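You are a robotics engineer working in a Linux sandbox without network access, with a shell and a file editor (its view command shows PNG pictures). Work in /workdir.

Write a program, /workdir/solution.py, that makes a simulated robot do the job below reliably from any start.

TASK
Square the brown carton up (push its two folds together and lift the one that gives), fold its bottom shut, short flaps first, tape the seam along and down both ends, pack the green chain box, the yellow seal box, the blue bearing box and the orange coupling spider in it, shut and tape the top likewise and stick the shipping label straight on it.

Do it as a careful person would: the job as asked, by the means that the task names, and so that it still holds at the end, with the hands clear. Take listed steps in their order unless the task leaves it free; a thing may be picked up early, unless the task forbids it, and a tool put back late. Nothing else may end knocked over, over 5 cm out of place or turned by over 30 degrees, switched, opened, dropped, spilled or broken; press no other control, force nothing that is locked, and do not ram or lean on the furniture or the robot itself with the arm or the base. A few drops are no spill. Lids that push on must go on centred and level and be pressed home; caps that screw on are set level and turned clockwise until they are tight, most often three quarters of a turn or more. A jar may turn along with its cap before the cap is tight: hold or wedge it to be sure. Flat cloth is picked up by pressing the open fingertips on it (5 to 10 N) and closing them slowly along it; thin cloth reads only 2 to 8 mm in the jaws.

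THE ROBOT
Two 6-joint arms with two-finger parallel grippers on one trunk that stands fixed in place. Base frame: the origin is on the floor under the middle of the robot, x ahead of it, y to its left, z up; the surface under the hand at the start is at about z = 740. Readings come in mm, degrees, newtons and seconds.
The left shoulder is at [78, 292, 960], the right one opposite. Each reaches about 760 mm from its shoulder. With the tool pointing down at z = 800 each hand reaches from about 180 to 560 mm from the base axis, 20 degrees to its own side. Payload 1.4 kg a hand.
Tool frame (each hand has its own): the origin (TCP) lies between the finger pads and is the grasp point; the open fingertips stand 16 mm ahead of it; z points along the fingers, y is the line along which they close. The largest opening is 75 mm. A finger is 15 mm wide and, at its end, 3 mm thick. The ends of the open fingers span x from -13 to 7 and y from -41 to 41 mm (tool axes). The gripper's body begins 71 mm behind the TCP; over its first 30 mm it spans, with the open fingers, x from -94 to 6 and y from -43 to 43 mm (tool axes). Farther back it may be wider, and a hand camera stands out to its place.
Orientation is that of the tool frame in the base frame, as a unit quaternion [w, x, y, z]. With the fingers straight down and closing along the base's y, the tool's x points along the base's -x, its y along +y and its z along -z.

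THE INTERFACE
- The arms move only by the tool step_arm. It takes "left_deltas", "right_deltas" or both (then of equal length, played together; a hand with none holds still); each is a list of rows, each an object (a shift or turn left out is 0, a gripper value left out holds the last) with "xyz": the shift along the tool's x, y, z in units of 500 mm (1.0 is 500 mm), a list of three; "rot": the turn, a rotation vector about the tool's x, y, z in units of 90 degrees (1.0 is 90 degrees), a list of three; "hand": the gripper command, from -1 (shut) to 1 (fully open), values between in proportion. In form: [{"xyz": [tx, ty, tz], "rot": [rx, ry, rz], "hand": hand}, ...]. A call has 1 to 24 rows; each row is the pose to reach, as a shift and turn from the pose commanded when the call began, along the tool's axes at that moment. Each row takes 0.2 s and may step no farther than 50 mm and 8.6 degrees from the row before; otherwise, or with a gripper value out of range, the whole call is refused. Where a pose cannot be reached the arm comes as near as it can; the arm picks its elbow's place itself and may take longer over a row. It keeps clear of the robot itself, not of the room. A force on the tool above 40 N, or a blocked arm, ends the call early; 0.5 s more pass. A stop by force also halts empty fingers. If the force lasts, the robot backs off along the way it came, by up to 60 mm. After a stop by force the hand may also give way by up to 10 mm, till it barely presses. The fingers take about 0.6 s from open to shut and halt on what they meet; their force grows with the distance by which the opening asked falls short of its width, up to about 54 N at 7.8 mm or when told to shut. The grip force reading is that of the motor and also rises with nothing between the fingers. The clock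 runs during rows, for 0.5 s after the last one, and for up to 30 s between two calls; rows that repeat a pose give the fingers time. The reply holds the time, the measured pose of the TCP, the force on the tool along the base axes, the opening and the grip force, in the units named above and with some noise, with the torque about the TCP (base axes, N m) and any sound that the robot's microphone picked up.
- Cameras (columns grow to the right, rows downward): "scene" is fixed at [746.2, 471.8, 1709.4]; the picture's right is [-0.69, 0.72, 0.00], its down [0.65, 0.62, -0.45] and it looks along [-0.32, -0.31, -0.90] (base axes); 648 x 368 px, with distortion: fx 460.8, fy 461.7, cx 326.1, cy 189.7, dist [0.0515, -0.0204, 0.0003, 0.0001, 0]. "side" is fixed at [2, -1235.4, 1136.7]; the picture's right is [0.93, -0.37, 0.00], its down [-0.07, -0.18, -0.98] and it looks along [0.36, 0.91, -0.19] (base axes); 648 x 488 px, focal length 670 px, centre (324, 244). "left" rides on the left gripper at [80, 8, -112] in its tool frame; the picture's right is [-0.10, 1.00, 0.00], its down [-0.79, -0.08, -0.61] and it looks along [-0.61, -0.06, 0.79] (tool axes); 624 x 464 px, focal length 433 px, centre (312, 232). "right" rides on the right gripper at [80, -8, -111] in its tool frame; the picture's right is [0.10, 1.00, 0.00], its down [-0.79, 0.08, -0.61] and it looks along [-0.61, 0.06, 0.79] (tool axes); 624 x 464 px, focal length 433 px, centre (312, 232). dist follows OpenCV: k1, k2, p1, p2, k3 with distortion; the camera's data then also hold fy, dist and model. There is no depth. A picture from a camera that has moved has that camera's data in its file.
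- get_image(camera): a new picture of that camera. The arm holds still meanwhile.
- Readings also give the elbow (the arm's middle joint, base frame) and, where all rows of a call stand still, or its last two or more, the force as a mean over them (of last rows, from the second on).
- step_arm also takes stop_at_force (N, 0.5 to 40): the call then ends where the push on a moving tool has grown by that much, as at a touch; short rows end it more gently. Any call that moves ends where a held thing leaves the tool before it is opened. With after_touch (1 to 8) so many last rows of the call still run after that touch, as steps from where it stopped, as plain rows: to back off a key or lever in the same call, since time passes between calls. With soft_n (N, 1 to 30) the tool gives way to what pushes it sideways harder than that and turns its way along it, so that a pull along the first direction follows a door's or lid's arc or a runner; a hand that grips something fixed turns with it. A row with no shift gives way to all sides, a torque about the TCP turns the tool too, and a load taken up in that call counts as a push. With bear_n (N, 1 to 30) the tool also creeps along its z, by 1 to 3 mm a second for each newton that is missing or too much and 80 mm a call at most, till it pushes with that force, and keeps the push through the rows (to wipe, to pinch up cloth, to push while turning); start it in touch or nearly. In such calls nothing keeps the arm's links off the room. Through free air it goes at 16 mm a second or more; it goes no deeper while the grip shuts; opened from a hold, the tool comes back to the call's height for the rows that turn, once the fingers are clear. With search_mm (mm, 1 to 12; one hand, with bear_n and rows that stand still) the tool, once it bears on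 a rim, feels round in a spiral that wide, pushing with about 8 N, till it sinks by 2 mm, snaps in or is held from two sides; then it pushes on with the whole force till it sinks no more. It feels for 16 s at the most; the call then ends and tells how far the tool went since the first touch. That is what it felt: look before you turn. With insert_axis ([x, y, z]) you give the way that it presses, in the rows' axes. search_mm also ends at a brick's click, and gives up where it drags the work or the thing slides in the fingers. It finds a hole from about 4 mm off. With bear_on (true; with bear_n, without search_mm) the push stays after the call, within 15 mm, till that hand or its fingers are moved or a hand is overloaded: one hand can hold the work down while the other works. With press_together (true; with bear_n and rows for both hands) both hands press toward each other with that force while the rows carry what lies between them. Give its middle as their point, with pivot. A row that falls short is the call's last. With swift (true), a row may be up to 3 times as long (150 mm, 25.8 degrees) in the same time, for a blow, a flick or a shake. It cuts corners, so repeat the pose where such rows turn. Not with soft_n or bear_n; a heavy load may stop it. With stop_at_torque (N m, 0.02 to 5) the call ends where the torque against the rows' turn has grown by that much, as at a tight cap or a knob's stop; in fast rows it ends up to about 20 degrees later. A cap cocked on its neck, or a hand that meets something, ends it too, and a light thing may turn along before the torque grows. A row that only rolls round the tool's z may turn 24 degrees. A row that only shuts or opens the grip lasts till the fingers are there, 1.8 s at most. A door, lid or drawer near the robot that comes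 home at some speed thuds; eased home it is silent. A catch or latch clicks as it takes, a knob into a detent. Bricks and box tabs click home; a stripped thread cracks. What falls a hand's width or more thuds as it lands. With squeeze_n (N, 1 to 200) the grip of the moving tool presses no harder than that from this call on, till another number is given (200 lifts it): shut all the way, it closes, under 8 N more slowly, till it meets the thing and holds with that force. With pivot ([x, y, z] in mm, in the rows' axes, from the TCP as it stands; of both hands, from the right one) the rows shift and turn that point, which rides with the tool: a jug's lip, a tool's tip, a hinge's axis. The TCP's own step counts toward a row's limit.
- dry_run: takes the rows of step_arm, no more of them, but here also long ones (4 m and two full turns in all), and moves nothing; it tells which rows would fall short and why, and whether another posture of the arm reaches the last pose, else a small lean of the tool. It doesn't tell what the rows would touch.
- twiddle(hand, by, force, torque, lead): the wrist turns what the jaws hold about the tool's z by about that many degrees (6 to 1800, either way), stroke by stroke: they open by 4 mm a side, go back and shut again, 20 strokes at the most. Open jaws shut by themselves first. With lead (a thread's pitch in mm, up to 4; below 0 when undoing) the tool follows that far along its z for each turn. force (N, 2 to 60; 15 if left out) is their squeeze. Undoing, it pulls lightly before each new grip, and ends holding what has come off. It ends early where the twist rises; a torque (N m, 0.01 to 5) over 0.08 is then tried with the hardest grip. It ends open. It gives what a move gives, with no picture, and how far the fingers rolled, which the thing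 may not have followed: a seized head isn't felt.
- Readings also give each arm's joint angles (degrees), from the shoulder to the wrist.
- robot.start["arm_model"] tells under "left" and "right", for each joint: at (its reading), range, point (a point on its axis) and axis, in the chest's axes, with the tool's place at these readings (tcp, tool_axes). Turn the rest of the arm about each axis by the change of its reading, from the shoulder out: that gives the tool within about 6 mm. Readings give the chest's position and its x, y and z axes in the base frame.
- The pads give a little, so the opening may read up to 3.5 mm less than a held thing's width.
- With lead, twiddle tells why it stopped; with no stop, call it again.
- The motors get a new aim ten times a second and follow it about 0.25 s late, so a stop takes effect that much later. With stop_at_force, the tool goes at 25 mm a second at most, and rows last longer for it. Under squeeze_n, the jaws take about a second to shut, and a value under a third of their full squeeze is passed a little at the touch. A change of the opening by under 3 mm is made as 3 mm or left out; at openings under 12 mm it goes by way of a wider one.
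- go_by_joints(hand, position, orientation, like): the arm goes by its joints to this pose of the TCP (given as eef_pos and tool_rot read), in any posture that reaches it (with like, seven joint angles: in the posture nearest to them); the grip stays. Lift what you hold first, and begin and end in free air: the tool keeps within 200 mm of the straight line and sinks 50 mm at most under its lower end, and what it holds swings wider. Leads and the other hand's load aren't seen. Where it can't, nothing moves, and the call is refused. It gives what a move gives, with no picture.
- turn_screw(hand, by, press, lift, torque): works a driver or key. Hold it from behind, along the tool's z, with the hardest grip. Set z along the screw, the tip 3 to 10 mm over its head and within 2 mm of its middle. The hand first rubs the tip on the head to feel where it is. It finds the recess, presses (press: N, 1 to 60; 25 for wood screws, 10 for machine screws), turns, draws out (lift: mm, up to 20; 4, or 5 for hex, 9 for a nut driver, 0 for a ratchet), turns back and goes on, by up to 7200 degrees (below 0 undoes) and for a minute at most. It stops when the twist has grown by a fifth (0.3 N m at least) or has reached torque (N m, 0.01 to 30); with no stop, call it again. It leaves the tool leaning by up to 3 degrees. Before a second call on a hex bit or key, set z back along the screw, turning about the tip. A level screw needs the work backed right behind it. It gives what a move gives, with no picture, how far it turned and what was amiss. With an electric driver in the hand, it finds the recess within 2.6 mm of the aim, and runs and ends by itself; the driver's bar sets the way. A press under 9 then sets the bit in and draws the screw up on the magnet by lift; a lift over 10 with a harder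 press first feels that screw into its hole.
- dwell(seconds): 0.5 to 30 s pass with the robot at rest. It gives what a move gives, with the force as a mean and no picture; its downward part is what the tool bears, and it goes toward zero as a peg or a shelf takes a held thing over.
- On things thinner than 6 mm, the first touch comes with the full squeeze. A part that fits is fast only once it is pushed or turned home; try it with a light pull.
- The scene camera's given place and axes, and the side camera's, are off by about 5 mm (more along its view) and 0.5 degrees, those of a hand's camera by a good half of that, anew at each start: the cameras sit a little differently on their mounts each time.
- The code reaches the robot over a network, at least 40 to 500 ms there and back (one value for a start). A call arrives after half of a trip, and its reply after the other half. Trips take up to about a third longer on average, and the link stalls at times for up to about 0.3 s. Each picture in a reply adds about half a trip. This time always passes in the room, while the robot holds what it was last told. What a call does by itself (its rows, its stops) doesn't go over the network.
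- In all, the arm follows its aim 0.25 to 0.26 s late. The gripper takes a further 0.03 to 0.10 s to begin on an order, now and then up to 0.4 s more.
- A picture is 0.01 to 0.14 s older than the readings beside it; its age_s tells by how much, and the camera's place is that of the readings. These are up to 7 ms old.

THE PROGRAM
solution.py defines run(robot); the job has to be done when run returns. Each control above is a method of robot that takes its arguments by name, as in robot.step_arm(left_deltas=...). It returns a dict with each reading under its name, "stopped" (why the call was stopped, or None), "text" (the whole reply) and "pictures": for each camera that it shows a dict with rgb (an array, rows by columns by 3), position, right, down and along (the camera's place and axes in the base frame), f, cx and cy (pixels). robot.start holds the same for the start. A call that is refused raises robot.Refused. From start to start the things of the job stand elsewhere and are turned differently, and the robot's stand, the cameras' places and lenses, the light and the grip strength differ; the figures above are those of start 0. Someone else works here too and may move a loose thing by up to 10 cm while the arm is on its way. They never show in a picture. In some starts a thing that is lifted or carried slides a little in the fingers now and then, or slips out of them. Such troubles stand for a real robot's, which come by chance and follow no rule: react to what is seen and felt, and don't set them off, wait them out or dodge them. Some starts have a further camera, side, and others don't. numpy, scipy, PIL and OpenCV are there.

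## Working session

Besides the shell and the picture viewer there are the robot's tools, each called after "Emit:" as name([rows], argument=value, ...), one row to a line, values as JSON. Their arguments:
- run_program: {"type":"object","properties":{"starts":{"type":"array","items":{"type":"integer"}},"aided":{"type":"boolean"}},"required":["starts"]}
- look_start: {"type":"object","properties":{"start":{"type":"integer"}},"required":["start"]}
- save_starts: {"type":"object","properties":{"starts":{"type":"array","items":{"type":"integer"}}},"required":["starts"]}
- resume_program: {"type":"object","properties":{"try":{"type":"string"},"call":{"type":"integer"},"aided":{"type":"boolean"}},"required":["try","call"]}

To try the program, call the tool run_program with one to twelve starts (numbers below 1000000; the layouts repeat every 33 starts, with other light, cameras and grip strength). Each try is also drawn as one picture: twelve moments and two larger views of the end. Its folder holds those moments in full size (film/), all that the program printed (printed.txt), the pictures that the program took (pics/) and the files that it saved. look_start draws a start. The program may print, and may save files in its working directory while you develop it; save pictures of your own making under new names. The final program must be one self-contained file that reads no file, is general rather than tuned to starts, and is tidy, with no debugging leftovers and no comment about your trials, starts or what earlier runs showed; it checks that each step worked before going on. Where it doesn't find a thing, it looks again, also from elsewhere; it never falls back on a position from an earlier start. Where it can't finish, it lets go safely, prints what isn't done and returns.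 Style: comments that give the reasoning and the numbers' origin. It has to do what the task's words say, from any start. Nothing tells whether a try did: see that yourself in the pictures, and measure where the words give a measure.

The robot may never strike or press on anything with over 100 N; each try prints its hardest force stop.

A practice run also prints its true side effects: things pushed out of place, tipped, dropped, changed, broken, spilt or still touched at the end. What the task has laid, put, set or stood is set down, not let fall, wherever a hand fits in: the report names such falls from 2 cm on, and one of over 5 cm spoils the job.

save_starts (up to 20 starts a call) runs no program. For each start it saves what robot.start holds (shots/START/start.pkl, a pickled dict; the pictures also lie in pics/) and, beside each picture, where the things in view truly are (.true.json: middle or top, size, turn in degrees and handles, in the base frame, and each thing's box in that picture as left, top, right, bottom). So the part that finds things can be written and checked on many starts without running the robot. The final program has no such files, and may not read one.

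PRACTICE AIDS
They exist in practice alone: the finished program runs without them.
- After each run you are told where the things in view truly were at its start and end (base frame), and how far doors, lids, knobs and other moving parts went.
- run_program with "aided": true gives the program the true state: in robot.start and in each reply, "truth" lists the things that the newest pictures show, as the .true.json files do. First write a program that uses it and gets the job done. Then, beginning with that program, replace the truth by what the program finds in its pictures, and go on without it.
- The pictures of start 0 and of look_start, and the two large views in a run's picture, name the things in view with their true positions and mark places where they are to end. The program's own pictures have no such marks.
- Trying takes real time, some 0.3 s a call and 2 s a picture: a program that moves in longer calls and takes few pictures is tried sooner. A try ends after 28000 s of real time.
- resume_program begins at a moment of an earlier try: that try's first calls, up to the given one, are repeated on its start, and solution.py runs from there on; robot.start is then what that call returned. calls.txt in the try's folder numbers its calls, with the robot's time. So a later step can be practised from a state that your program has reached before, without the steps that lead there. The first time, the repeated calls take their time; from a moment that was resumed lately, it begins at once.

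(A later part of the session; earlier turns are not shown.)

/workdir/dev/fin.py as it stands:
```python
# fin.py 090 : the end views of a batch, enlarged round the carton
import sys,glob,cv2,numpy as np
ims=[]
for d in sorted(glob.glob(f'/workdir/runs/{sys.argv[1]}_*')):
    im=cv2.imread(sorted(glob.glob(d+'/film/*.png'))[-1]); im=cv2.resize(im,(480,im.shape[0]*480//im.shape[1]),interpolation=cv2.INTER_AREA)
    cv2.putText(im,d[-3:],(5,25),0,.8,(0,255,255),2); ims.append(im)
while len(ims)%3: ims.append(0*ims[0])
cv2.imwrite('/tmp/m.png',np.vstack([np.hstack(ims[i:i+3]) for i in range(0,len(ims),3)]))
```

View /tmp/m0.png

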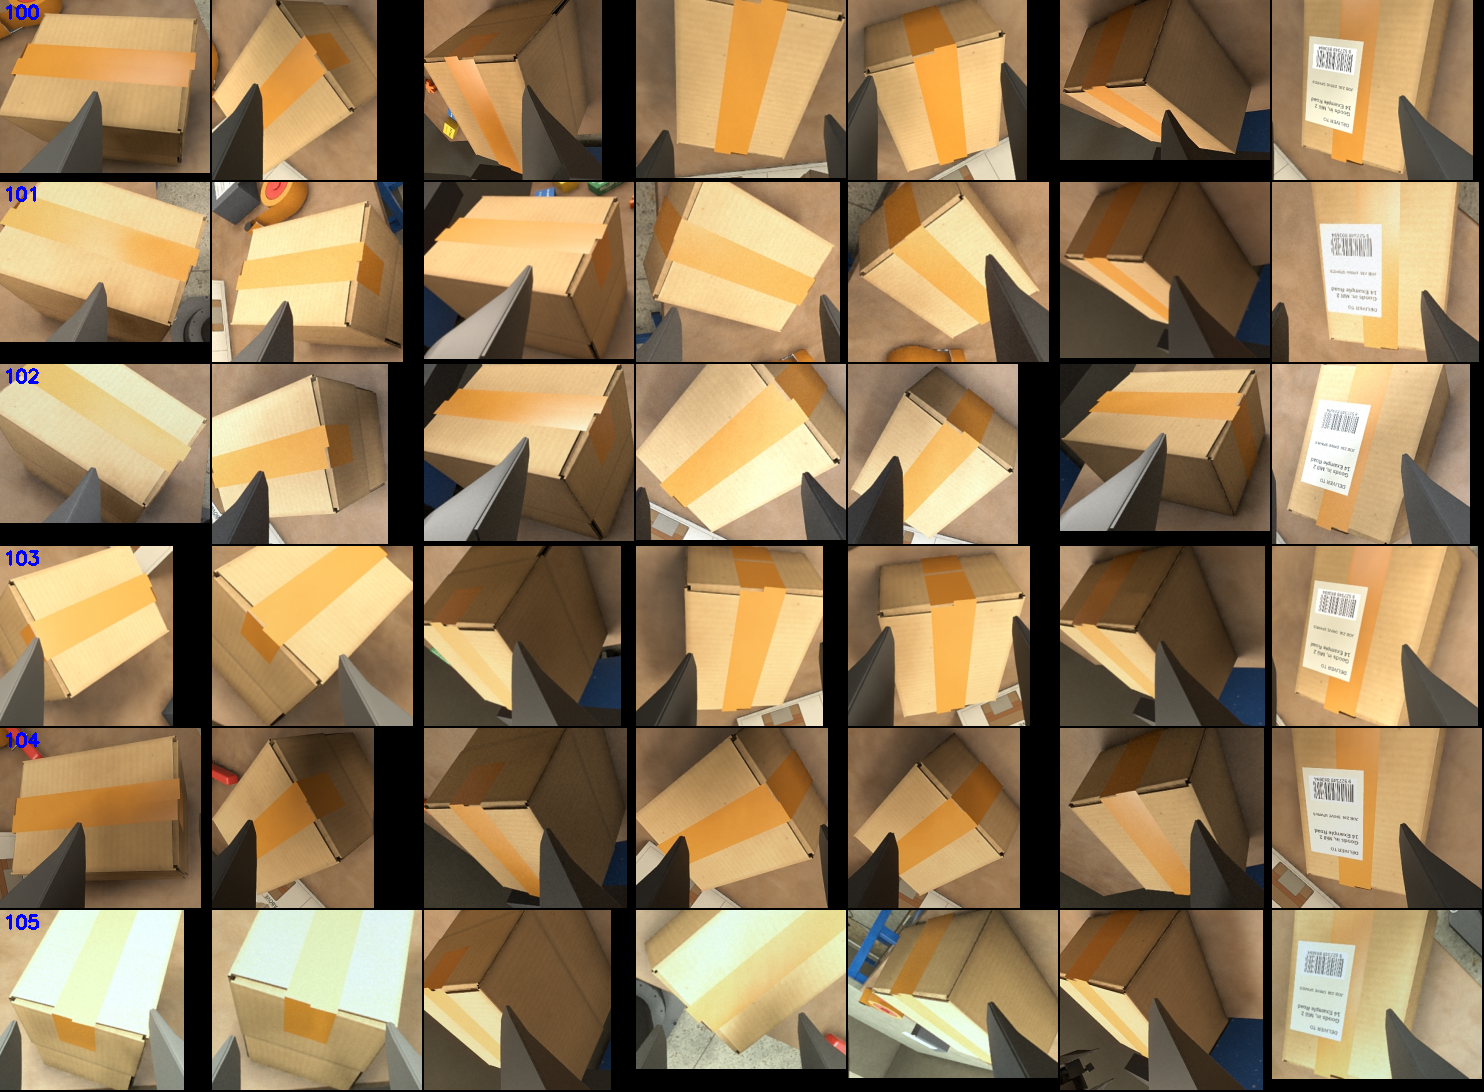

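View /tmp/m1.png

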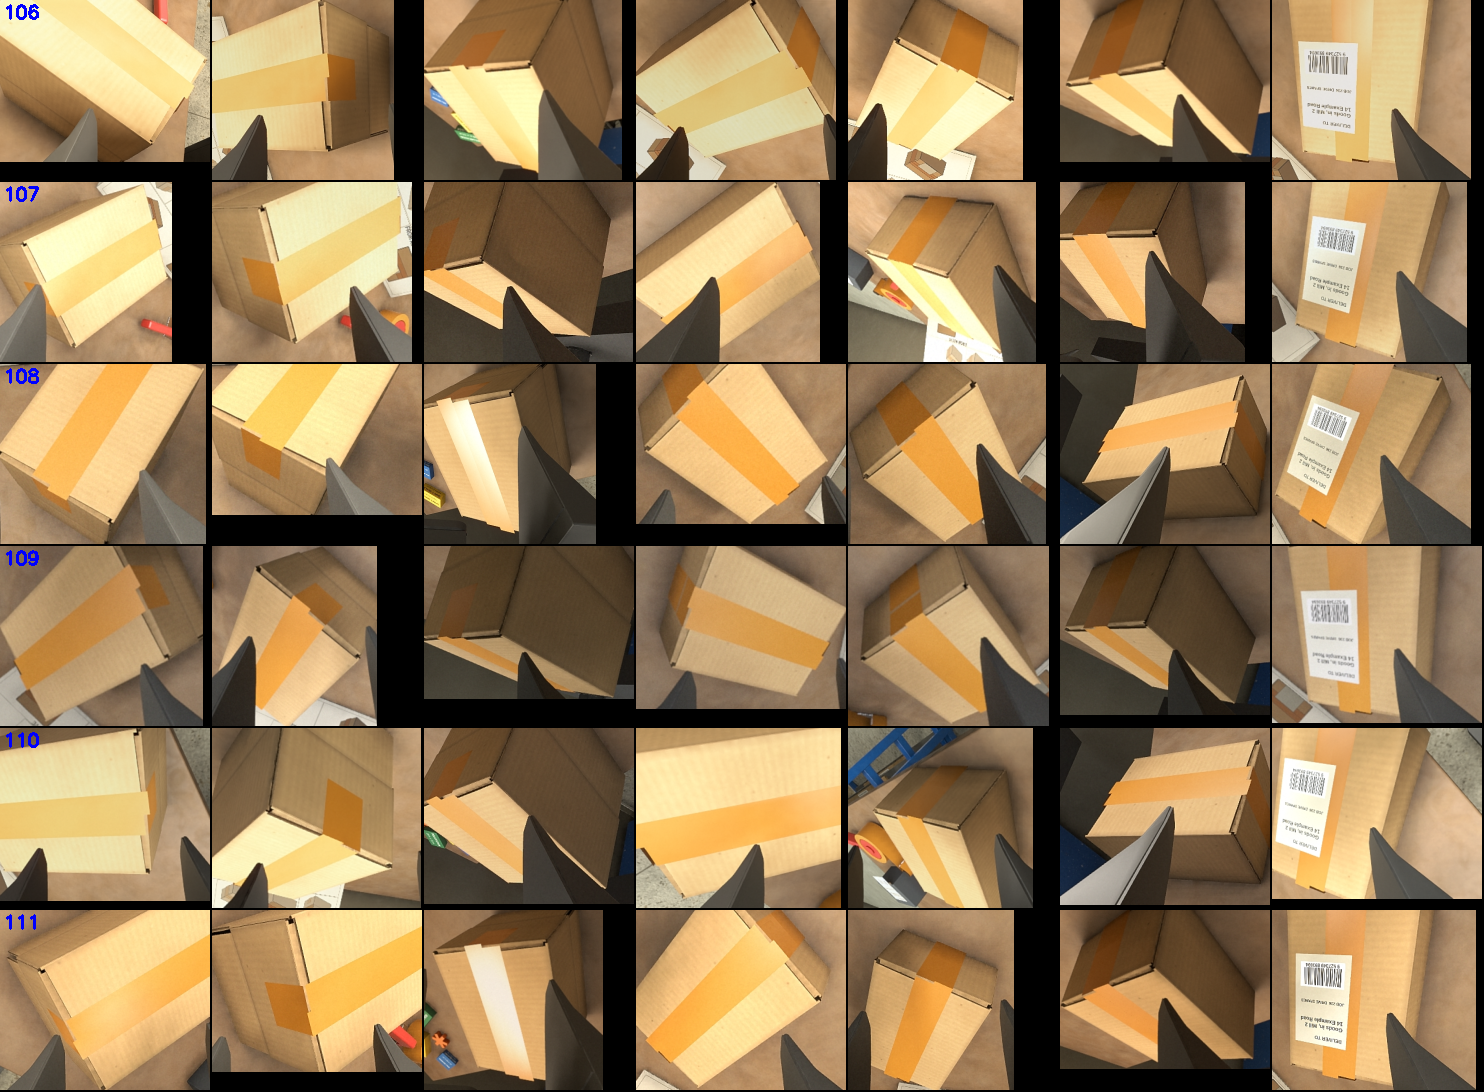

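```bash
cd /workdir; cmp solution.py solution_090.py && echo same; df -h /workdir | tail -1
```

```text
same
/dev/vda        252G  4.7G   77G   6% /
```

Emit:
run_program(starts=[112,113,114,115,116,117,118,119,120,121,122,123])

```text
start 112: the program ran to its end; ended at 1624 s after 778 calls; force stops 0; side effects: none; picture: runs/091_start112/film.png
truly, at the start (base frame, mm): green chain box middle [592.0, 328.0, 752.0], turned -128.0 degrees; brown carton inside top [371.0, 71.0, 818.0], turned -92.0 degrees; yellow seal box middle [401.0, 318.0, 755.0], turned 1.0 degrees; blue bearing box middle [615.0, 222.0, 750.0], turned -111.0 degrees; orange coupling spider middle [576.0, -34.0, 749.0], turned 118.0 degrees; shipping label middle [432.0, -442.0, 815.0], turned -122.0 degrees; label feeder middle [454.0, -456.0, 777.0], turned -122.0 degrees; red tape gun middle [454.0, -265.0, 769.0], turned 10.0 degrees; brown carton right bottom flap middle [325.0, -107.0, 744.0], turned to -0.0 degrees (shut 90.0, open 0.0); brown carton right wall middle [410.0, -111.0, 744.0], turned to 2.0 degrees (shut 90.0, open 0.0); brown carton back bottom flap middle [322.0, -77.0, 751.0], turned to 0.0 degrees (shut 90.0, open 0.0); brown carton back wall middle [411.0, -80.0, 751.0], turned to 178.0 degrees (shut 90.0, open 0.0); brown carton right top flap middle [494.0, -113.0, 744.0], turned to -0.0 degrees (shut 90.0, open 0.0); brown carton back top flap middle [499.0, -83.0, 751.0], turned to 0.0 degrees (shut 90.0, open 0.0)
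truly, at the end (base frame, mm): brown carton middle [381.0, 78.0, 792.0], turned 38.0 degrees; green chain box middle [444.0, -24.0, 758.0], turned 41.0 degrees; brown carton inside top [429.0, 18.0, 748.0], turned 38.0 degrees; yellow seal box middle [416.0, 32.0, 762.0], turned 34.0 degrees; blue bearing box middle [419.0, 32.0, 787.0], turned 37.0 degrees; orange coupling spider middle [420.0, 32.0, 806.0], turned -21.0 degrees; shipping label middle [458.0, 4.0, 845.0], turned -51.0 degrees
truly, parts that move: brown carton right bottom flap turns from 90 (shut) to 0 (open) degrees: -0 at the start, -0 to 162.9 on the way, 89.7 at the end; brown carton right wall turns from 90 (shut) to 0 (open) degrees: 2 at the start, 2 to 135 on the way, 87.6 at the end; brown carton back bottom flap turns from 90 (shut) to 0 (open) degrees: 0 at the start, 0 to 90.4 on the way, 90 at the end; brown carton back wall turns from 90 (shut) to 0 (open) degrees: 178 at the start, 45 to 178 on the way, 92.4 at the end; brown carton right top flap turns from 90 (shut) to 0 (open) degrees: -0 at the start, -0.6 to 155.1 on the way, 90 at the end; brown carton back top flap turns from 90 (shut) to 0 (open) degrees: 0 at the start, -3 to 90.3 on the way, 90.3 at the end; brown carton left top flap turns from 90 (shut) to 0 (open) degrees: 0 at the start, 0 to 158.8 on the way, 90 at the end; brown carton left wall turns from 90 (shut) to 0 (open) degrees: 2 at the start, 2 to 135 on the way, 87.6 at the end
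Trying again: the blue bearing box slipped out of the fingers.
Trying again: the green chain box slipped out of the fingers.
Trying again: the blue bearing box slipped out of the fingers.

start 113: the program ran to its end; ended at 1820 s after 783 calls; force stops 0; side effects: none; picture: runs/091_start113/film.png
truly, at the start (base frame, mm): brown carton middle [383.0, 74.0, 742.0], turned -96.0 degrees; green chain box middle [461.0, 294.0, 752.0], turned 130.0 degrees; brown carton inside top [339.0, 79.0, 818.0], turned -96.0 degrees; yellow seal box middle [359.0, 343.0, 755.0], turned 77.0 degrees; blue bearing box middle [296.0, 240.0, 750.0], turned -126.0 degrees; orange coupling spider middle [626.0, 272.0, 749.0], turned 144.0 degrees; shipping label middle [546.0, -427.0, 815.0], turned -88.0 degrees; brown carton back wall middle [366.0, -75.0, 751.0], turned to 178.0 degrees (shut 90.0, open 0.0); brown carton back bottom flap middle [278.0, -65.0, 751.0], turned to 0.0 degrees (shut 90.0, open 0.0); brown carton right wall middle [363.0, -105.0, 744.0], turned to 2.0 degrees (shut 90.0, open 0.0); brown carton right bottom flap middle [278.0, -95.0, 744.0], turned to -0.0 degrees (shut 90.0, open 0.0); brown carton left bottom flap middle [302.0, 114.0, 748.0], turned to 0.0 degrees (shut 90.0, open 0.0); brown carton back top flap middle [454.0, -85.0, 751.0], turned to 0.0 degrees (shut 90.0, open 0.0); brown carton right top flap middle [447.0, -114.0, 744.0], turned to -0.0 degrees (shut 90.0, open 0.0); brown carton left wall middle [386.0, 104.0, 748.0], turned to 2.0 degrees (shut 90.0, open 0.0); brown carton front bottom flap middle [295.0, 84.0, 742.0], turned to 0.0 degrees (shut 90.0, open 0.0)
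truly, at the end (base frame, mm): brown carton middle [381.0, 81.0, 792.0], turned 39.0 degrees; green chain box middle [445.0, -25.0, 758.0], turned 40.0 degrees; brown carton inside top [429.0, 21.0, 748.0], turned 39.0 degrees; yellow seal box middle [415.0, 32.0, 762.0], turned 35.0 degrees; blue bearing box middle [417.0, 34.0, 787.0], turned 126.0 degrees; orange coupling spider middle [419.0, 34.0, 806.0], turned 158.0 degrees; shipping label middle [455.0, 6.0, 845.0], turned -52.0 degrees
truly, parts that move: brown carton back wall turns from 90 (shut) to 0 (open) degrees: 178 at the start, 45 to 178 on the way, 90.9 at the end; brown carton back bottom flap turns from 90 (shut) to 0 (open) degrees: 0 at the start, 0 to 90.3 on the way, 90 at the end; brown carton right wall turns from 90 (shut) to 0 (open) degrees: 2 at the start, 2 to 135 on the way, 89.1 at the end; brown carton right bottom flap turns from 90 (shut) to 0 (open) degrees: -0 at the start, -0 to 158.6 on the way, 89.7 at the end; brown carton left bottom flap turns from 90 (shut) to 0 (open) degrees: 0 at the start, 0 to 157.9 on the way, 89.7 at the end; brown carton back top flap turns from 90 (shut) to 0 (open) degrees: 0 at the start, -2.6 to 90.5 on the way, 90.4 at the end; brown carton right top flap turns from 90 (shut) to 0 (open) degrees: -0 at the start, -0.5 to 164.8 on the way, 92 at the end; brown carton left wall turns from 90 (shut) to 0 (open) degrees: 2 at the start, 2 to 135 on the way, 89.1 at the end
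Trying again: the tape gun slipped out of the fingers.
Trying again: the green chain box slipped out of the fingers.

start 114: the program ran to its end; ended at 1544 s after 726 calls; force stops 0; side effects: none; picture: runs/091_start114/film.png
truly, at the start (base frame, mm): brown carton middle [465.0, 120.0, 742.0], turned -90.0 degrees; green chain box middle [552.0, 482.0, 752.0], turned -63.0 degrees; brown carton inside top [420.0, 120.0, 818.0], turned -90.0 degrees; yellow seal box middle [413.0, 514.0, 755.0], turned 1.0 degrees; blue bearing box middle [391.0, 333.0, 750.0], turned -109.0 degrees; orange coupling spider middle [615.0, 246.0, 749.0], turned 126.0 degrees; shipping label middle [545.0, -370.0, 815.0], turned -90.0 degrees; brown carton back bottom flap middle [376.0, -30.0, 751.0], turned to 0.0 degrees (shut 90.0, open 0.0); brown carton right bottom flap middle [380.0, -60.0, 744.0], turned to -0.0 degrees (shut 90.0, open 0.0); brown carton back wall middle [465.0, -30.0, 751.0], turned to 178.0 degrees (shut 90.0, open 0.0); brown carton front bottom flap middle [376.0, 120.0, 742.0], turned to 0.0 degrees (shut 90.0, open 0.0); brown carton right wall middle [465.0, -60.0, 744.0], turned to 2.0 degrees (shut 90.0, open 0.0); brown carton left bottom flap middle [380.0, 150.0, 748.0], turned to 0.0 degrees (shut 90.0, open 0.0); brown carton left wall middle [465.0, 150.0, 748.0], turned to 2.0 degrees (shut 90.0, open 0.0); brown carton back top flap middle [554.0, -30.0, 751.0], turned to 0.0 degrees (shut 90.0, open 0.0); red tape gun middle [484.0, -221.0, 769.0], turned 2.0 degrees
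truly, at the end (base frame, mm): brown carton middle [378.0, 75.0, 792.0], turned 38.0 degrees; green chain box middle [440.0, -29.0, 759.0], turned -145.0 degrees; brown carton inside top [425.0, 14.0, 748.0], turned 38.0 degrees; yellow seal box middle [410.0, 27.0, 762.0], turned 34.0 degrees; blue bearing box middle [414.0, 27.0, 787.0], turned 126.0 degrees; orange coupling spider middle [415.0, 26.0, 806.0], turned -83.0 degrees; shipping label middle [454.0, -4.0, 845.0], turned -52.0 degrees
truly, parts that move: brown carton back bottom flap turns from 90 (shut) to 0 (open) degrees: 0 at the start, 0 to 90.4 on the way, 90 at the end; brown carton right bottom flap turns from 90 (shut) to 0 (open) degrees: -0 at the start, -0 to 165 on the way, 89.7 at the end; brown carton back wall turns from 90 (shut) to 0 (open) degrees: 178 at the start, 45 to 178 on the way, 92.3 at the end; brown carton front bottom flap turns from 90 (shut) to 0 (open) degrees: 0 at the start, -0.8 to 90.4 on the way, 90 at the end; brown carton right wall turns from 90 (shut) to 0 (open) degrees: 2 at the start, 2 to 135 on the way, 87.7 at the end; brown carton left bottom flap turns from 90 (shut) to 0 (open) degrees: 0 at the start, 0 to 165.4 on the way, 89.7 at the end; brown carton left wall turns from 90 (shut) to 0 (open) degrees: 2 at the start, 2 to 135 on the way, 87.7 at the end; brown carton back top flap turns from 90 (shut) to 0 (open) degrees: 0 at the start, -3.3 to 90.3 on the way, 90.3 at the end

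start 115: the program ran to its end; ended at 1521 s after 734 calls; force stops 0; side effects: none; picture: runs/091_start115/film.png
truly, at the start (base frame, mm): brown carton middle [491.0, 78.0, 742.0], turned -90.0 degrees; green chain box middle [561.0, 374.0, 752.0], turned -67.0 degrees; brown carton inside top [446.0, 78.0, 818.0], turned -90.0 degrees; yellow seal box middle [404.0, 454.0, 755.0], turned -96.0 degrees; blue bearing box middle [417.0, 240.0, 750.0], turned 106.0 degrees; orange coupling spider middle [520.0, 256.0, 749.0], turned 25.0 degrees; shipping label middle [434.0, -434.0, 815.0], turned -90.0 degrees; brown carton back bottom flap middle [403.0, -72.0, 751.0], turned to 0.0 degrees (shut 90.0, open 0.0); brown carton front bottom flap middle [402.0, 78.0, 742.0], turned to 0.0 degrees (shut 90.0, open 0.0); brown carton right bottom flap middle [407.0, -102.0, 744.0], turned to -0.0 degrees (shut 90.0, open 0.0); brown carton left bottom flap middle [406.0, 108.0, 748.0], turned to 0.0 degrees (shut 90.0, open 0.0); brown carton left wall middle [491.0, 108.0, 748.0], turned to 2.0 degrees (shut 90.0, open 0.0); brown carton back wall middle [492.0, -72.0, 751.0], turned to 178.0 degrees (shut 90.0, open 0.0); brown carton left top flap middle [576.0, 109.0, 748.0], turned to 0.0 degrees (shut 90.0, open 0.0); red tape gun middle [462.0, -245.0, 769.0], turned -4.0 degrees; brown carton front top flap middle [580.0, 79.0, 742.0], turned to 0.0 degrees (shut 90.0, open 0.0)
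truly, at the end (base frame, mm): brown carton middle [382.0, 78.0, 792.0], turned 38.0 degrees; green chain box middle [440.0, -26.0, 758.0], turned -146.0 degrees; brown carton inside top [429.0, 17.0, 748.0], turned 38.0 degrees; yellow seal box middle [416.0, 33.0, 762.0], turned -146.0 degrees; blue bearing box middle [419.0, 33.0, 787.0], turned -54.0 degrees; orange coupling spider middle [419.0, 33.0, 806.0], turned -141.0 degrees; shipping label middle [451.0, -3.0, 845.0], turned -52.0 degrees
truly, parts that move: brown carton back bottom flap turns from 90 (shut) to 0 (open) degrees: 0 at the start, 0 to 90.3 on the way, 90 at the end; brown carton front bottom flap turns from 90 (shut) to 0 (open) degrees: 0 at the start, -0.2 to 90.3 on the way, 90 at the end; brown carton right bottom flap turns from 90 (shut) to 0 (open) degrees: -0 at the start, -0 to 159.9 on the way, 89.7 at the end; brown carton left bottom flap turns from 90 (shut) to 0 (open) degrees: 0 at the start, 0 to 159.6 on the way, 89.7 at the end; brown carton left wall turns from 90 (shut) to 0 (open) degrees: 2 at the start, 2 to 135 on the way, 88.6 at the end; brown carton back wall turns from 90 (shut) to 0 (open) degrees: 178 at the start, 45 to 178 on the way, 91.4 at the end; brown carton left top flap turns from 90 (shut) to 0 (open) degrees: 0 at the start, 0 to 152.3 on the way, 89.9 at the end; brown carton front top flap turns from 90 (shut) to 0 (open) degrees: 0 at the start, 0 to 90.3 on the way, 89.5 at the end

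start 116: the program ran to its end; ended at 1548 s after 756 calls; force stops 0; side effects: none; picture: runs/091_start116/film.png
truly, at the start (base frame, mm): brown carton middle [461.0, 97.0, 742.0], turned -66.0 degrees; green chain box middle [470.0, 394.0, 752.0], turned 174.0 degrees; brown carton inside top [421.0, 79.0, 818.0], turned -66.0 degrees; yellow seal box middle [598.0, 308.0, 755.0], turned -13.0 degrees; blue bearing box middle [627.0, 459.0, 750.0], turned -10.0 degrees; orange coupling spider middle [653.0, 94.0, 749.0], turned -169.0 degrees; shipping label middle [478.0, -413.0, 815.0], turned -58.0 degrees; brown carton back bottom flap middle [442.0, -76.0, 751.0], turned to 0.0 degrees (shut 90.0, open 0.0); brown carton front bottom flap middle [380.0, 61.0, 742.0], turned to 0.0 degrees (shut 90.0, open 0.0); brown carton left bottom flap middle [371.0, 90.0, 748.0], turned to 0.0 degrees (shut 90.0, open 0.0); brown carton right bottom flap middle [458.0, -102.0, 744.0], turned to -0.0 degrees (shut 90.0, open 0.0); brown carton back wall middle [523.0, -39.0, 751.0], turned to 178.0 degrees (shut 90.0, open 0.0); brown carton left wall middle [449.0, 125.0, 748.0], turned to 2.0 degrees (shut 90.0, open 0.0); red tape gun middle [506.0, -234.0, 769.0], turned -2.0 degrees; brown carton back top flap middle [604.0, -2.0, 751.0], turned to 0.0 degrees (shut 90.0, open 0.0); brown carton left top flap middle [526.0, 160.0, 748.0], turned to 0.0 degrees (shut 90.0, open 0.0)
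truly, at the end (base frame, mm): brown carton middle [399.0, 80.0, 792.0], turned 35.0 degrees; green chain box middle [458.0, -27.0, 759.0], turned 32.0 degrees; brown carton inside top [443.0, 18.0, 748.0], turned 35.0 degrees; yellow seal box middle [433.0, 30.0, 762.0], turned -149.0 degrees; blue bearing box middle [438.0, 33.0, 787.0], turned -146.0 degrees; orange coupling spider middle [437.0, 33.0, 806.0], turned 33.0 degrees; shipping label middle [469.0, -2.0, 845.0], turned -55.0 degrees
truly, parts that move: brown carton back bottom flap turns from 90 (shut) to 0 (open) degrees: 0 at the start, 0 to 90.3 on the way, 90 at the end; brown carton front bottom flap turns from 90 (shut) to 0 (open) degrees: 0 at the start, -0.4 to 90.3 on the way, 90 at the end; brown carton left bottom flap turns from 90 (shut) to 0 (open) degrees: 0 at the start, 0 to 157.1 on the way, 89.7 at the end; brown carton right bottom flap turns from 90 (shut) to 0 (open) degrees: -0 at the start, -0 to 157.8 on the way, 89.7 at the end; brown carton back wall turns from 90 (shut) to 0 (open) degrees: 178 at the start, 45 to 178 on the way, 92.6 at the end; brown carton left wall turns from 90 (shut) to 0 (open) degrees: 2 at the start, 2 to 135 on the way, 87.4 at the end; brown carton back top flap turns from 90 (shut) to 0 (open) degrees: 0 at the start, -1.3 to 90.4 on the way, 90.4 at the end; brown carton left top flap turns from 90 (shut) to 0 (open) degrees: 0 at the start, 0 to 163.4 on the way, 92.2 at the end

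start 117: the program ran to its end; ended at 1686 s after 814 calls; force stops 0; side effects: none; picture: runs/091_start117/film.png
truly, at the start (base frame, mm): brown carton middle [453.0, 131.0, 742.0], turned -71.0 degrees; green chain box middle [671.0, 406.0, 752.0], turned 110.0 degrees; brown carton inside top [411.0, 116.0, 818.0], turned -71.0 degrees; yellow seal box middle [468.0, 462.0, 755.0], turned -117.0 degrees; blue bearing box middle [518.0, 321.0, 750.0], turned 155.0 degrees; orange coupling spider middle [619.0, 260.0, 749.0], turned -42.0 degrees; shipping label middle [481.0, -411.0, 815.0], turned -106.0 degrees; brown carton back bottom flap middle [418.0, -40.0, 751.0], turned to 0.0 degrees (shut 90.0, open 0.0); brown carton right bottom flap middle [431.0, -67.0, 744.0], turned to -0.0 degrees (shut 90.0, open 0.0); brown carton front bottom flap middle [369.0, 102.0, 742.0], turned to 0.0 degrees (shut 90.0, open 0.0); brown carton left bottom flap middle [363.0, 132.0, 748.0], turned to 0.0 degrees (shut 90.0, open 0.0); brown carton back wall middle [502.0, -11.0, 751.0], turned to 178.0 degrees (shut 90.0, open 0.0); brown carton left wall middle [444.0, 159.0, 748.0], turned to 2.0 degrees (shut 90.0, open 0.0); brown carton back top flap middle [586.0, 18.0, 751.0], turned to 0.0 degrees (shut 90.0, open 0.0); brown carton left top flap middle [524.0, 187.0, 748.0], turned to 0.0 degrees (shut 90.0, open 0.0); red tape gun middle [521.0, -238.0, 769.0], turned -2.0 degrees
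truly, at the end (base frame, mm): brown carton middle [401.0, 77.0, 792.0], turned 36.0 degrees; green chain box middle [455.0, -24.0, 759.0], turned 33.0 degrees; brown carton inside top [446.0, 15.0, 748.0], turned 36.0 degrees; yellow seal box middle [426.0, 32.0, 762.0], turned -148.0 degrees; blue bearing box middle [436.0, 34.0, 787.0], turned 35.0 degrees; orange coupling spider middle [437.0, 29.0, 806.0], turned 156.0 degrees; shipping label middle [474.0, 0.0, 845.0], turned -53.0 degrees
truly, parts that move: brown carton back bottom flap turns from 90 (shut) to 0 (open) degrees: 0 at the start, 0 to 90.4 on the way, 90 at the end; brown carton right bottom flap turns from 90 (shut) to 0 (open) degrees: -0 at the start, -0 to 162.8 on the way, 89.7 at the end; brown carton front bottom flap turns from 90 (shut) to 0 (open) degrees: 0 at the start, -0.6 to 90.4 on the way, 90 at the end; brown carton left bottom flap turns from 90 (shut) to 0 (open) degrees: 0 at the start, 0 to 164.9 on the way, 89.7 at the end; brown carton back wall turns from 90 (shut) to 0 (open) degrees: 178 at the start, 45 to 178 on the way, 92.2 at the end; brown carton left wall turns from 90 (shut) to 0 (open) degrees: 2 at the start, 2 to 135 on the way, 87.8 at the end; brown carton back top flap turns from 90 (shut) to 0 (open) degrees: 0 at the start, -2.9 to 90.3 on the way, 90.3 at the end; brown carton left top flap turns from 90 (shut) to 0 (open) degrees: 0 at the start, 0 to 153.4 on the way, 90 at the end
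Trying again: the green chain box slipped out of the fingers.
Trying again: the green chain box slipped out of the fingers.
Trying again: the tape gun slid in the fingers.

start 118: the program ran to its end; ended at 1668 s after 730 calls; force stops 0; side effects: none; picture: runs/091_start118/film.png
truly, at the start (base frame, mm): brown carton middle [366.0, 37.0, 742.0], turned -62.0 degrees; green chain box middle [565.0, 346.0, 752.0], turned -85.0 degrees; brown carton inside top [326.0, 16.0, 818.0], turned -62.0 degrees; yellow seal box middle [468.0, 234.0, 755.0], turned -166.0 degrees; blue bearing box middle [409.0, 332.0, 750.0], turned -170.0 degrees; orange coupling spider middle [351.0, 452.0, 749.0], turned 21.0 degrees; shipping label middle [371.0, -445.0, 815.0], turned -63.0 degrees; brown carton back bottom flap middle [359.0, -137.0, 751.0], turned to 0.0 degrees (shut 90.0, open 0.0); brown carton right bottom flap middle [376.0, -162.0, 744.0], turned to -0.0 degrees (shut 90.0, open 0.0); brown carton front bottom flap middle [288.0, -5.0, 742.0], turned to 0.0 degrees (shut 90.0, open 0.0); brown carton back wall middle [437.0, -95.0, 751.0], turned to 178.0 degrees (shut 90.0, open 0.0); brown carton left bottom flap middle [277.0, 23.0, 748.0], turned to 0.0 degrees (shut 90.0, open 0.0); brown carton left wall middle [351.0, 64.0, 748.0], turned to 2.0 degrees (shut 90.0, open 0.0); brown carton back top flap middle [515.0, -53.0, 751.0], turned to 0.0 degrees (shut 90.0, open 0.0); brown carton left top flap middle [426.0, 104.0, 748.0], turned to 0.0 degrees (shut 90.0, open 0.0); brown carton right top flap middle [526.0, -81.0, 744.0], turned to -0.0 degrees (shut 90.0, open 0.0)
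truly, at the end (base frame, mm): brown carton middle [386.0, 78.0, 792.0], turned 37.0 degrees; green chain box middle [447.0, -22.0, 759.0], turned 36.0 degrees; brown carton inside top [432.0, 17.0, 748.0], turned 37.0 degrees; yellow seal box middle [417.0, 32.0, 762.0], turned -146.0 degrees; blue bearing box middle [421.0, 31.0, 787.0], turned -144.0 degrees; orange coupling spider middle [420.0, 32.0, 806.0], turned -82.0 degrees; shipping label middle [464.0, -1.0, 845.0], turned -53.0 degrees
truly, parts that move: brown carton back bottom flap turns from 90 (shut) to 0 (open) degrees: 0 at the start, 0 to 90.3 on the way, 90 at the end; brown carton right bottom flap turns from 90 (shut) to 0 (open) degrees: -0 at the start, -0 to 159.3 on the way, 89.7 at the end; brown carton front bottom flap turns from 90 (shut) to 0 (open) degrees: 0 at the start, 0 to 90.4 on the way, 90 at the end; brown carton back wall turns from 90 (shut) to 0 (open) degrees: 178 at the start, 45 to 178 on the way, 92 at the end; brown carton left bottom flap turns from 90 (shut) to 0 (open) degrees: 0 at the start, 0 to 158.5 on the way, 89.7 at the end; brown carton left wall turns from 90 (shut) to 0 (open) degrees: 2 at the start, 2 to 135 on the way, 88 at the end; brown carton back top flap turns from 90 (shut) to 0 (open) degrees: 0 at the start, -1.7 to 90.3 on the way, 90.3 at the end; brown carton left top flap turns from 90 (shut) to 0 (open) degrees: 0 at the start, 0 to 159.5 on the way, 90 at the end

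start 119: the program ran to its end; ended at 1591 s after 778 calls; force stops 1, the hardest at 40 N; side effects: none; picture: runs/091_start119/film.png
truly, at the start (base frame, mm): brown carton middle [402.0, 56.0, 742.0], turned -90.0 degrees; green chain box middle [406.0, 277.0, 752.0], turned 93.0 degrees; brown carton inside top [357.0, 56.0, 818.0], turned -90.0 degrees; yellow seal box middle [306.0, 366.0, 755.0], turned -10.0 degrees; blue bearing box middle [563.0, 230.0, 750.0], turned 64.0 degrees; orange coupling spider middle [249.0, 227.0, 749.0], turned 38.0 degrees; shipping label middle [481.0, -442.0, 815.0], turned -112.0 degrees; label feeder middle [505.0, -452.0, 777.0], turned -112.0 degrees; red tape gun middle [445.0, -273.0, 769.0], turned -8.0 degrees; brown carton left bottom flap middle [317.0, 86.0, 748.0], turned to 0.0 degrees (shut 90.0, open 0.0); brown carton left wall middle [402.0, 86.0, 748.0], turned to 2.0 degrees (shut 90.0, open 0.0); brown carton front bottom flap middle [313.0, 56.0, 742.0], turned to 0.0 degrees (shut 90.0, open 0.0); brown carton left top flap middle [487.0, 86.0, 748.0], turned to 0.0 degrees (shut 90.0, open 0.0); brown carton right bottom flap middle [317.0, -124.0, 744.0], turned to -0.0 degrees (shut 90.0, open 0.0); brown carton front top flap middle [491.0, 56.0, 742.0], turned to 0.0 degrees (shut 90.0, open 0.0); brown carton right wall middle [402.0, -124.0, 744.0], turned to 2.0 degrees (shut 90.0, open 0.0)
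truly, at the end (base frame, mm): brown carton middle [380.0, 76.0, 792.0], turned 37.0 degrees; green chain box middle [441.0, -32.0, 758.0], turned 35.0 degrees; brown carton inside top [426.0, 14.0, 748.0], turned 37.0 degrees; yellow seal box middle [416.0, 27.0, 762.0], turned 34.0 degrees; blue bearing box middle [417.0, 25.0, 787.0], turned -144.0 degrees; orange coupling spider middle [419.0, 27.0, 806.0], turned -83.0 degrees; shipping label middle [449.0, -5.0, 845.0], turned -53.0 degrees
truly, parts that move: brown carton left bottom flap turns from 90 (shut) to 0 (open) degrees: 0 at the start, 0 to 166.1 on the way, 89.7 at the end; brown carton left wall turns from 90 (shut) to 0 (open) degrees: 2 at the start, 2 to 135 on the way, 87.5 at the end; brown carton front bottom flap turns from 90 (shut) to 0 (open) degrees: 0 at the start, -0.5 to 90.4 on the way, 90 at the end; brown carton left top flap turns from 90 (shut) to 0 (open) degrees: 0 at the start, 0 to 152.8 on the way, 90.1 at the end; brown carton right bottom flap turns from 90 (shut) to 0 (open) degrees: -0 at the start, -0 to 165.4 on the way, 89.7 at the end; brown carton front top flap turns from 90 (shut) to 0 (open) degrees: 0 at the start, -0.9 to 90.3 on the way, 90.2 at the end; brown carton right wall turns from 90 (shut) to 0 (open) degrees: 2 at the start, 2 to 135 on the way, 87.5 at the end; brown carton back bottom flap turns from 90 (shut) to 0 (open) degrees: 0 at the start, 0 to 90.4 on the way, 90 at the end

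start 120: the program ran to its end; ended at 1544 s after 760 calls; force stops 0; side effects: none; picture: runs/091_start120/film.png
truly, at the start (base frame, mm): brown carton middle [420.0, 137.0, 742.0], turned -78.0 degrees; green chain box middle [687.0, 405.0, 752.0], turned -94.0 degrees; brown carton inside top [376.0, 128.0, 818.0], turned -78.0 degrees; yellow seal box middle [516.0, 477.0, 755.0], turned 54.0 degrees; blue bearing box middle [518.0, 359.0, 750.0], turned -156.0 degrees; orange coupling spider middle [606.0, 188.0, 749.0], turned -85.0 degrees; shipping label middle [552.0, -425.0, 815.0], turned -96.0 degrees; brown carton back bottom flap middle [364.0, -28.0, 751.0], turned to 0.0 degrees (shut 90.0, open 0.0); brown carton right bottom flap middle [374.0, -56.0, 744.0], turned to -0.0 degrees (shut 90.0, open 0.0); brown carton front bottom flap middle [333.0, 119.0, 742.0], turned to 0.0 degrees (shut 90.0, open 0.0); brown carton back wall middle [451.0, -9.0, 751.0], turned to 178.0 degrees (shut 90.0, open 0.0); brown carton left bottom flap middle [330.0, 149.0, 748.0], turned to 0.0 degrees (shut 90.0, open 0.0); brown carton left wall middle [413.0, 167.0, 748.0], turned to 2.0 degrees (shut 90.0, open 0.0); brown carton back top flap middle [537.0, 9.0, 751.0], turned to 0.0 degrees (shut 90.0, open 0.0); brown carton front top flap middle [506.0, 156.0, 742.0], turned to 0.0 degrees (shut 90.0, open 0.0); brown carton left top flap middle [496.0, 184.0, 748.0], turned to 0.0 degrees (shut 90.0, open 0.0)
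truly, at the end (base frame, mm): brown carton middle [395.0, 75.0, 792.0], turned 36.0 degrees; green chain box middle [451.0, -26.0, 759.0], turned 32.0 degrees; brown carton inside top [440.0, 13.0, 748.0], turned 36.0 degrees; yellow seal box middle [429.0, 27.0, 762.0], turned 35.0 degrees; blue bearing box middle [432.0, 30.0, 787.0], turned -56.0 degrees; orange coupling spider middle [431.0, 29.0, 806.0], turned 156.0 degrees; shipping label middle [469.0, -2.0, 845.0], turned -55.0 degrees
truly, parts that move: brown carton back bottom flap turns from 90 (shut) to 0 (open) degrees: 0 at the start, 0 to 90.3 on the way, 90 at the end; brown carton right bottom flap turns from 90 (shut) to 0 (open) degrees: -0 at the start, -0 to 157.9 on the way, 89.7 at the end; brown carton front bottom flap turns from 90 (shut) to 0 (open) degrees: 0 at the start, -0.2 to 90.3 on the way, 90 at the end; brown carton back wall turns from 90 (shut) to 0 (open) degrees: 178 at the start, 45 to 178 on the way, 92.6 at the end; brown carton left bottom flap turns from 90 (shut) to 0 (open) degrees: 0 at the start, 0 to 160.1 on the way, 89.7 at the end; brown carton left wall turns from 90 (shut) to 0 (open) degrees: 2 at the start, 2 to 135 on the way, 87.4 at the end; brown carton back top flap turns from 90 (shut) to 0 (open) degrees: 0 at the start, -2.8 to 90.4 on the way, 90.3 at the end; brown carton front top flap turns from 90 (shut) to 0 (open) degrees: 0 at the start, 0 to 90.4 on the way, 90.3 at the end

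start 121: the program ran to its end; ended at 1730 s after 864 calls; force stops 0; side effects: none; picture: runs/091_start121/film.png
truly, at the start (base frame, mm): brown carton middle [320.0, 69.0, 742.0], turned -85.0 degrees; green chain box middle [379.0, 255.0, 752.0], turned 178.0 degrees; brown carton inside top [275.0, 65.0, 818.0], turned -85.0 degrees; yellow seal box middle [531.0, 220.0, 755.0], turned 146.0 degrees; blue bearing box middle [270.0, 237.0, 750.0], turned 59.0 degrees; orange coupling spider middle [338.0, 387.0, 749.0], turned 88.0 degrees; shipping label middle [404.0, -489.0, 815.0], turned -79.0 degrees; brown carton back bottom flap middle [244.0, -88.0, 751.0], turned to 0.0 degrees (shut 90.0, open 0.0); brown carton back wall middle [333.0, -80.0, 751.0], turned to 178.0 degrees (shut 90.0, open 0.0); brown carton right bottom flap middle [251.0, -118.0, 744.0], turned to -0.0 degrees (shut 90.0, open 0.0); brown carton front bottom flap middle [231.0, 61.0, 742.0], turned to 0.0 degrees (shut 90.0, open 0.0); brown carton right wall middle [335.0, -111.0, 744.0], turned to 2.0 degrees (shut 90.0, open 0.0); brown carton left bottom flap middle [232.0, 91.0, 748.0], turned to 0.0 degrees (shut 90.0, open 0.0); brown carton left wall middle [317.0, 99.0, 748.0], turned to 2.0 degrees (shut 90.0, open 0.0); brown carton back top flap middle [421.0, -73.0, 751.0], turned to 0.0 degrees (shut 90.0, open 0.0); brown carton left top flap middle [402.0, 106.0, 748.0], turned to 0.0 degrees (shut 90.0, open 0.0)
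truly, at the end (base frame, mm): brown carton middle [383.0, 81.0, 792.0], turned 37.0 degrees; green chain box middle [438.0, -25.0, 759.0], turned -146.0 degrees; brown carton inside top [429.0, 20.0, 748.0], turned 37.0 degrees; yellow seal box middle [412.0, 34.0, 762.0], turned 34.0 degrees; blue bearing box middle [417.0, 37.0, 787.0], turned -54.0 degrees; orange coupling spider middle [422.0, 37.0, 806.0], turned -83.0 degrees; shipping label middle [459.0, 0.0, 845.0], turned -54.0 degrees
truly, parts that move: brown carton back bottom flap turns from 90 (shut) to 0 (open) degrees: 0 at the start, -1.5 to 90.3 on the way, 90 at the end; brown carton back wall turns from 90 (shut) to 0 (open) degrees: 178 at the start, 45 to 178 on the way, 92 at the end; brown carton right bottom flap turns from 90 (shut) to 0 (open) degrees: -0 at the start, -0 to 162.7 on the way, 89.7 at the end; brown carton front bottom flap turns from 90 (shut) to 0 (open) degrees: 0 at the start, -1.5 to 90.4 on the way, 90 at the end; brown carton right wall turns from 90 (shut) to 0 (open) degrees: 2 at the start, 2 to 135 on the way, 88 at the end; brown carton left bottom flap turns from 90 (shut) to 0 (open) degrees: 0 at the start, 0 to 164.2 on the way, 89.7 at the end; brown carton left wall turns from 90 (shut) to 0 (open) degrees: 2 at the start, 2 to 135 on the way, 88 at the end; brown carton back top flap turns from 90 (shut) to 0 (open) degrees: 0 at the start, -2.8 to 90.3 on the way, 90.3 at the end
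Trying again: the green chain box slipped out of the fingers.
Trying again: no free way for the right arm.

start 122: the program ran to its end; ended at 2194 s after 927 calls; force stops 0; side effects: none; picture: runs/091_start122/film.png
truly, at the start (base frame, mm): brown carton middle [346.0, 75.0, 742.0], turned -87.0 degrees; green chain box middle [442.0, 482.0, 752.0], turned 159.0 degrees; brown carton inside top [301.0, 72.0, 818.0], turned -87.0 degrees; yellow seal box middle [414.0, 312.0, 755.0], turned 7.0 degrees; blue bearing box middle [589.0, 173.0, 750.0], turned -46.0 degrees; orange coupling spider middle [380.0, 231.0, 749.0], turned -106.0 degrees; shipping label middle [550.0, -463.0, 815.0], turned -73.0 degrees; brown carton back bottom flap middle [266.0, -80.0, 751.0], turned to 0.0 degrees (shut 90.0, open 0.0); brown carton back wall middle [355.0, -75.0, 751.0], turned to 178.0 degrees (shut 90.0, open 0.0); brown carton right bottom flap middle [272.0, -110.0, 744.0], turned to -0.0 degrees (shut 90.0, open 0.0); brown carton front bottom flap middle [257.0, 70.0, 742.0], turned to 0.0 degrees (shut 90.0, open 0.0); brown carton left bottom flap middle [259.0, 100.0, 748.0], turned to 0.0 degrees (shut 90.0, open 0.0); brown carton right wall middle [356.0, -105.0, 744.0], turned to 2.0 degrees (shut 90.0, open 0.0); brown carton left wall middle [344.0, 105.0, 748.0], turned to 2.0 degrees (shut 90.0, open 0.0); brown carton back top flap middle [443.0, -70.0, 751.0], turned to 0.0 degrees (shut 90.0, open 0.0); brown carton right top flap middle [441.0, -100.0, 744.0], turned to -0.0 degrees (shut 90.0, open 0.0)
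truly, at the end (base frame, mm): brown carton middle [380.0, 79.0, 792.0], turned 37.0 degrees; green chain box middle [443.0, -21.0, 759.0], turned -143.0 degrees; brown carton inside top [425.0, 18.0, 748.0], turned 37.0 degrees; yellow seal box middle [410.0, 31.0, 762.0], turned -146.0 degrees; blue bearing box middle [416.0, 32.0, 787.0], turned -54.0 degrees; orange coupling spider middle [417.0, 33.0, 806.0], turned 158.0 degrees; shipping label middle [448.0, 1.0, 845.0], turned -53.0 degrees
truly, parts that move: brown carton back bottom flap turns from 90 (shut) to 0 (open) degrees: 0 at the start, 0 to 90.4 on the way, 90 at the end; brown carton back wall turns from 90 (shut) to 0 (open) degrees: 178 at the start, 45 to 178 on the way, 92.6 at the end; brown carton right bottom flap turns from 90 (shut) to 0 (open) degrees: -0 at the start, -0 to 163.2 on the way, 89.7 at the end; brown carton front bottom flap turns from 90 (shut) to 0 (open) degrees: 0 at the start, 0 to 90.4 on the way, 90 at the end; brown carton left bottom flap turns from 90 (shut) to 0 (open) degrees: 0 at the start, 0 to 163.2 on the way, 89.7 at the end; brown carton right wall turns from 90 (shut) to 0 (open) degrees: 2 at the start, 2 to 135 on the way, 87.4 at the end; brown carton left wall turns from 90 (shut) to 0 (open) degrees: 2 at the start, 2 to 135 on the way, 87.4 at the end; brown carton back top flap turns from 90 (shut) to 0 (open) degrees: 0 at the start, -1.4 to 90.3 on the way, 90.3 at the end
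Trying again: the label is not seen on the carton.
Trying again: the label is not seen on the carton.

start 123: the program ran to its end; ended at 1600 s after 778 calls; force stops 0; side effects: none; picture: runs/091_start123/film.png
truly, at the start (base frame, mm): brown carton middle [451.0, 103.0, 742.0], turned 1.0 degrees; green chain box middle [467.0, 452.0, 752.0], turned -124.0 degrees; brown carton inside top [451.0, 58.0, 818.0], turned 1.0 degrees; yellow seal box middle [368.0, 556.0, 755.0], turned 92.0 degrees; blue bearing box middle [624.0, 274.0, 750.0], turned -42.0 degrees; orange coupling spider middle [334.0, 457.0, 749.0], turned -38.0 degrees; shipping label middle [584.0, -383.0, 815.0], turned -86.0 degrees; brown carton left bottom flap middle [422.0, 17.0, 748.0], turned to 0.0 degrees (shut 90.0, open 0.0); brown carton left wall middle [421.0, 102.0, 748.0], turned to 2.0 degrees (shut 90.0, open 0.0); brown carton front bottom flap middle [452.0, 14.0, 742.0], turned to 0.0 degrees (shut 90.0, open 0.0); brown carton left top flap middle [420.0, 187.0, 748.0], turned to 0.0 degrees (shut 90.0, open 0.0); brown carton front top flap middle [450.0, 191.0, 742.0], turned to 0.0 degrees (shut 90.0, open 0.0); red tape gun middle [493.0, -171.0, 769.0], turned 3.0 degrees; brown carton back bottom flap middle [602.0, 16.0, 751.0], turned to 0.0 degrees (shut 90.0, open 0.0); brown carton back wall middle [601.0, 104.0, 751.0], turned to 178.0 degrees (shut 90.0, open 0.0); brown carton right bottom flap middle [632.0, 20.0, 744.0], turned to -0.0 degrees (shut 90.0, open 0.0)
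truly, at the end (base frame, mm): brown carton middle [387.0, 75.0, 792.0], turned 38.0 degrees; green chain box middle [443.0, -28.0, 759.0], turned -145.0 degrees; brown carton inside top [434.0, 15.0, 748.0], turned 38.0 degrees; yellow seal box middle [421.0, 31.0, 762.0], turned 34.0 degrees; blue bearing box middle [425.0, 30.0, 787.0], turned -53.0 degrees; orange coupling spider middle [423.0, 29.0, 806.0], turned -142.0 degrees; shipping label middle [461.0, -2.0, 845.0], turned -52.0 degrees
truly, parts that move: brown carton left bottom flap turns from 90 (shut) to 0 (open) degrees: 0 at the start, 0 to 163.4 on the way, 89.7 at the end; brown carton left wall turns from 90 (shut) to 0 (open) degrees: 2 at the start, 2 to 135 on the way, 87.7 at the end; brown carton front bottom flap turns from 90 (shut) to 0 (open) degrees: 0 at the start, 0 to 90.4 on the way, 90 at the end; brown carton left top flap turns from 90 (shut) to 0 (open) degrees: 0 at the start, 0 to 152.5 on the way, 90 at the end; brown carton front top flap turns from 90 (shut) to 0 (open) degrees: 0 at the start, -0.8 to 90.3 on the way, 90.2 at the end; brown carton back bottom flap turns from 90 (shut) to 0 (open) degrees: 0 at the start, 0 to 90.3 on the way, 90 at the end; brown carton back wall turns from 90 (shut) to 0 (open) degrees: 178 at the start, 45 to 178 on the way, 92.3 at the end; brown carton right bottom flap turns from 90 (shut) to 0 (open) degrees: -0 at the start, -0.1 to 166.6 on the way, 89.7 at the end
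```

```bash
cd /workdir
ls runs/091_start122/pics | grep png | sort -n | tail -42 | tr '\n' ' '; echo; python3 dev/fin2.py runs/091_*; grep -v 'step_arm$\|get_image$' runs/091_start119/calls.txt | head -20
```

```text
808_left.png 816_left.png 818_left.png 820_left.png 822_left.png 825_right.png 827_right.png 829_right.png 831_right.png 833_left.png 835_right.png 837_left.png 839_left.png 841_left.png 844_right.png 846_right.png 855_left.png 857_left.png 879_left.png 881_left.png 883_left.png 892_left.png 894_left.png 896_left.png 898_left.png 901_right.png 903_right.png 905_right.png 907_right.png 910_left.png 912_right.png 914_left.png 916_left.png 918_left.png 922_right.png 924_right.png 935_left.png 959_left.png 973_right.png 975_right.png 977_right.png 990_right.png 
runs/091_start112 [411, 723]
runs/091_start113 [404, 739]
runs/091_start114 [367, 675]
runs/091_start115 [378, 673]
runs/091_start116 [379, 701]
runs/091_start117 [380, 762]
runs/091_start118 [384, 681]
runs/091_start119 [408, 724]
runs/091_start120 [369, 708]
runs/091_start121 [447, 813]
runs/091_start122 [419, 728]
runs/091_start123 [434, 729]
192 366.0 s dwell
217 424.1 s go_by_joints
220 430.1 s go_by_joints
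230 454.7 s go_by_joints
233 459.1 s go_by_joints
520 1065.1 s go_by_joints
523 1067.8 s go_by_joints
532 1090.2 s go_by_joints
535 1094.2 s go_by_joints
711 1414.5 s go_by_joints
715 1422.9 s go_by_joints
```

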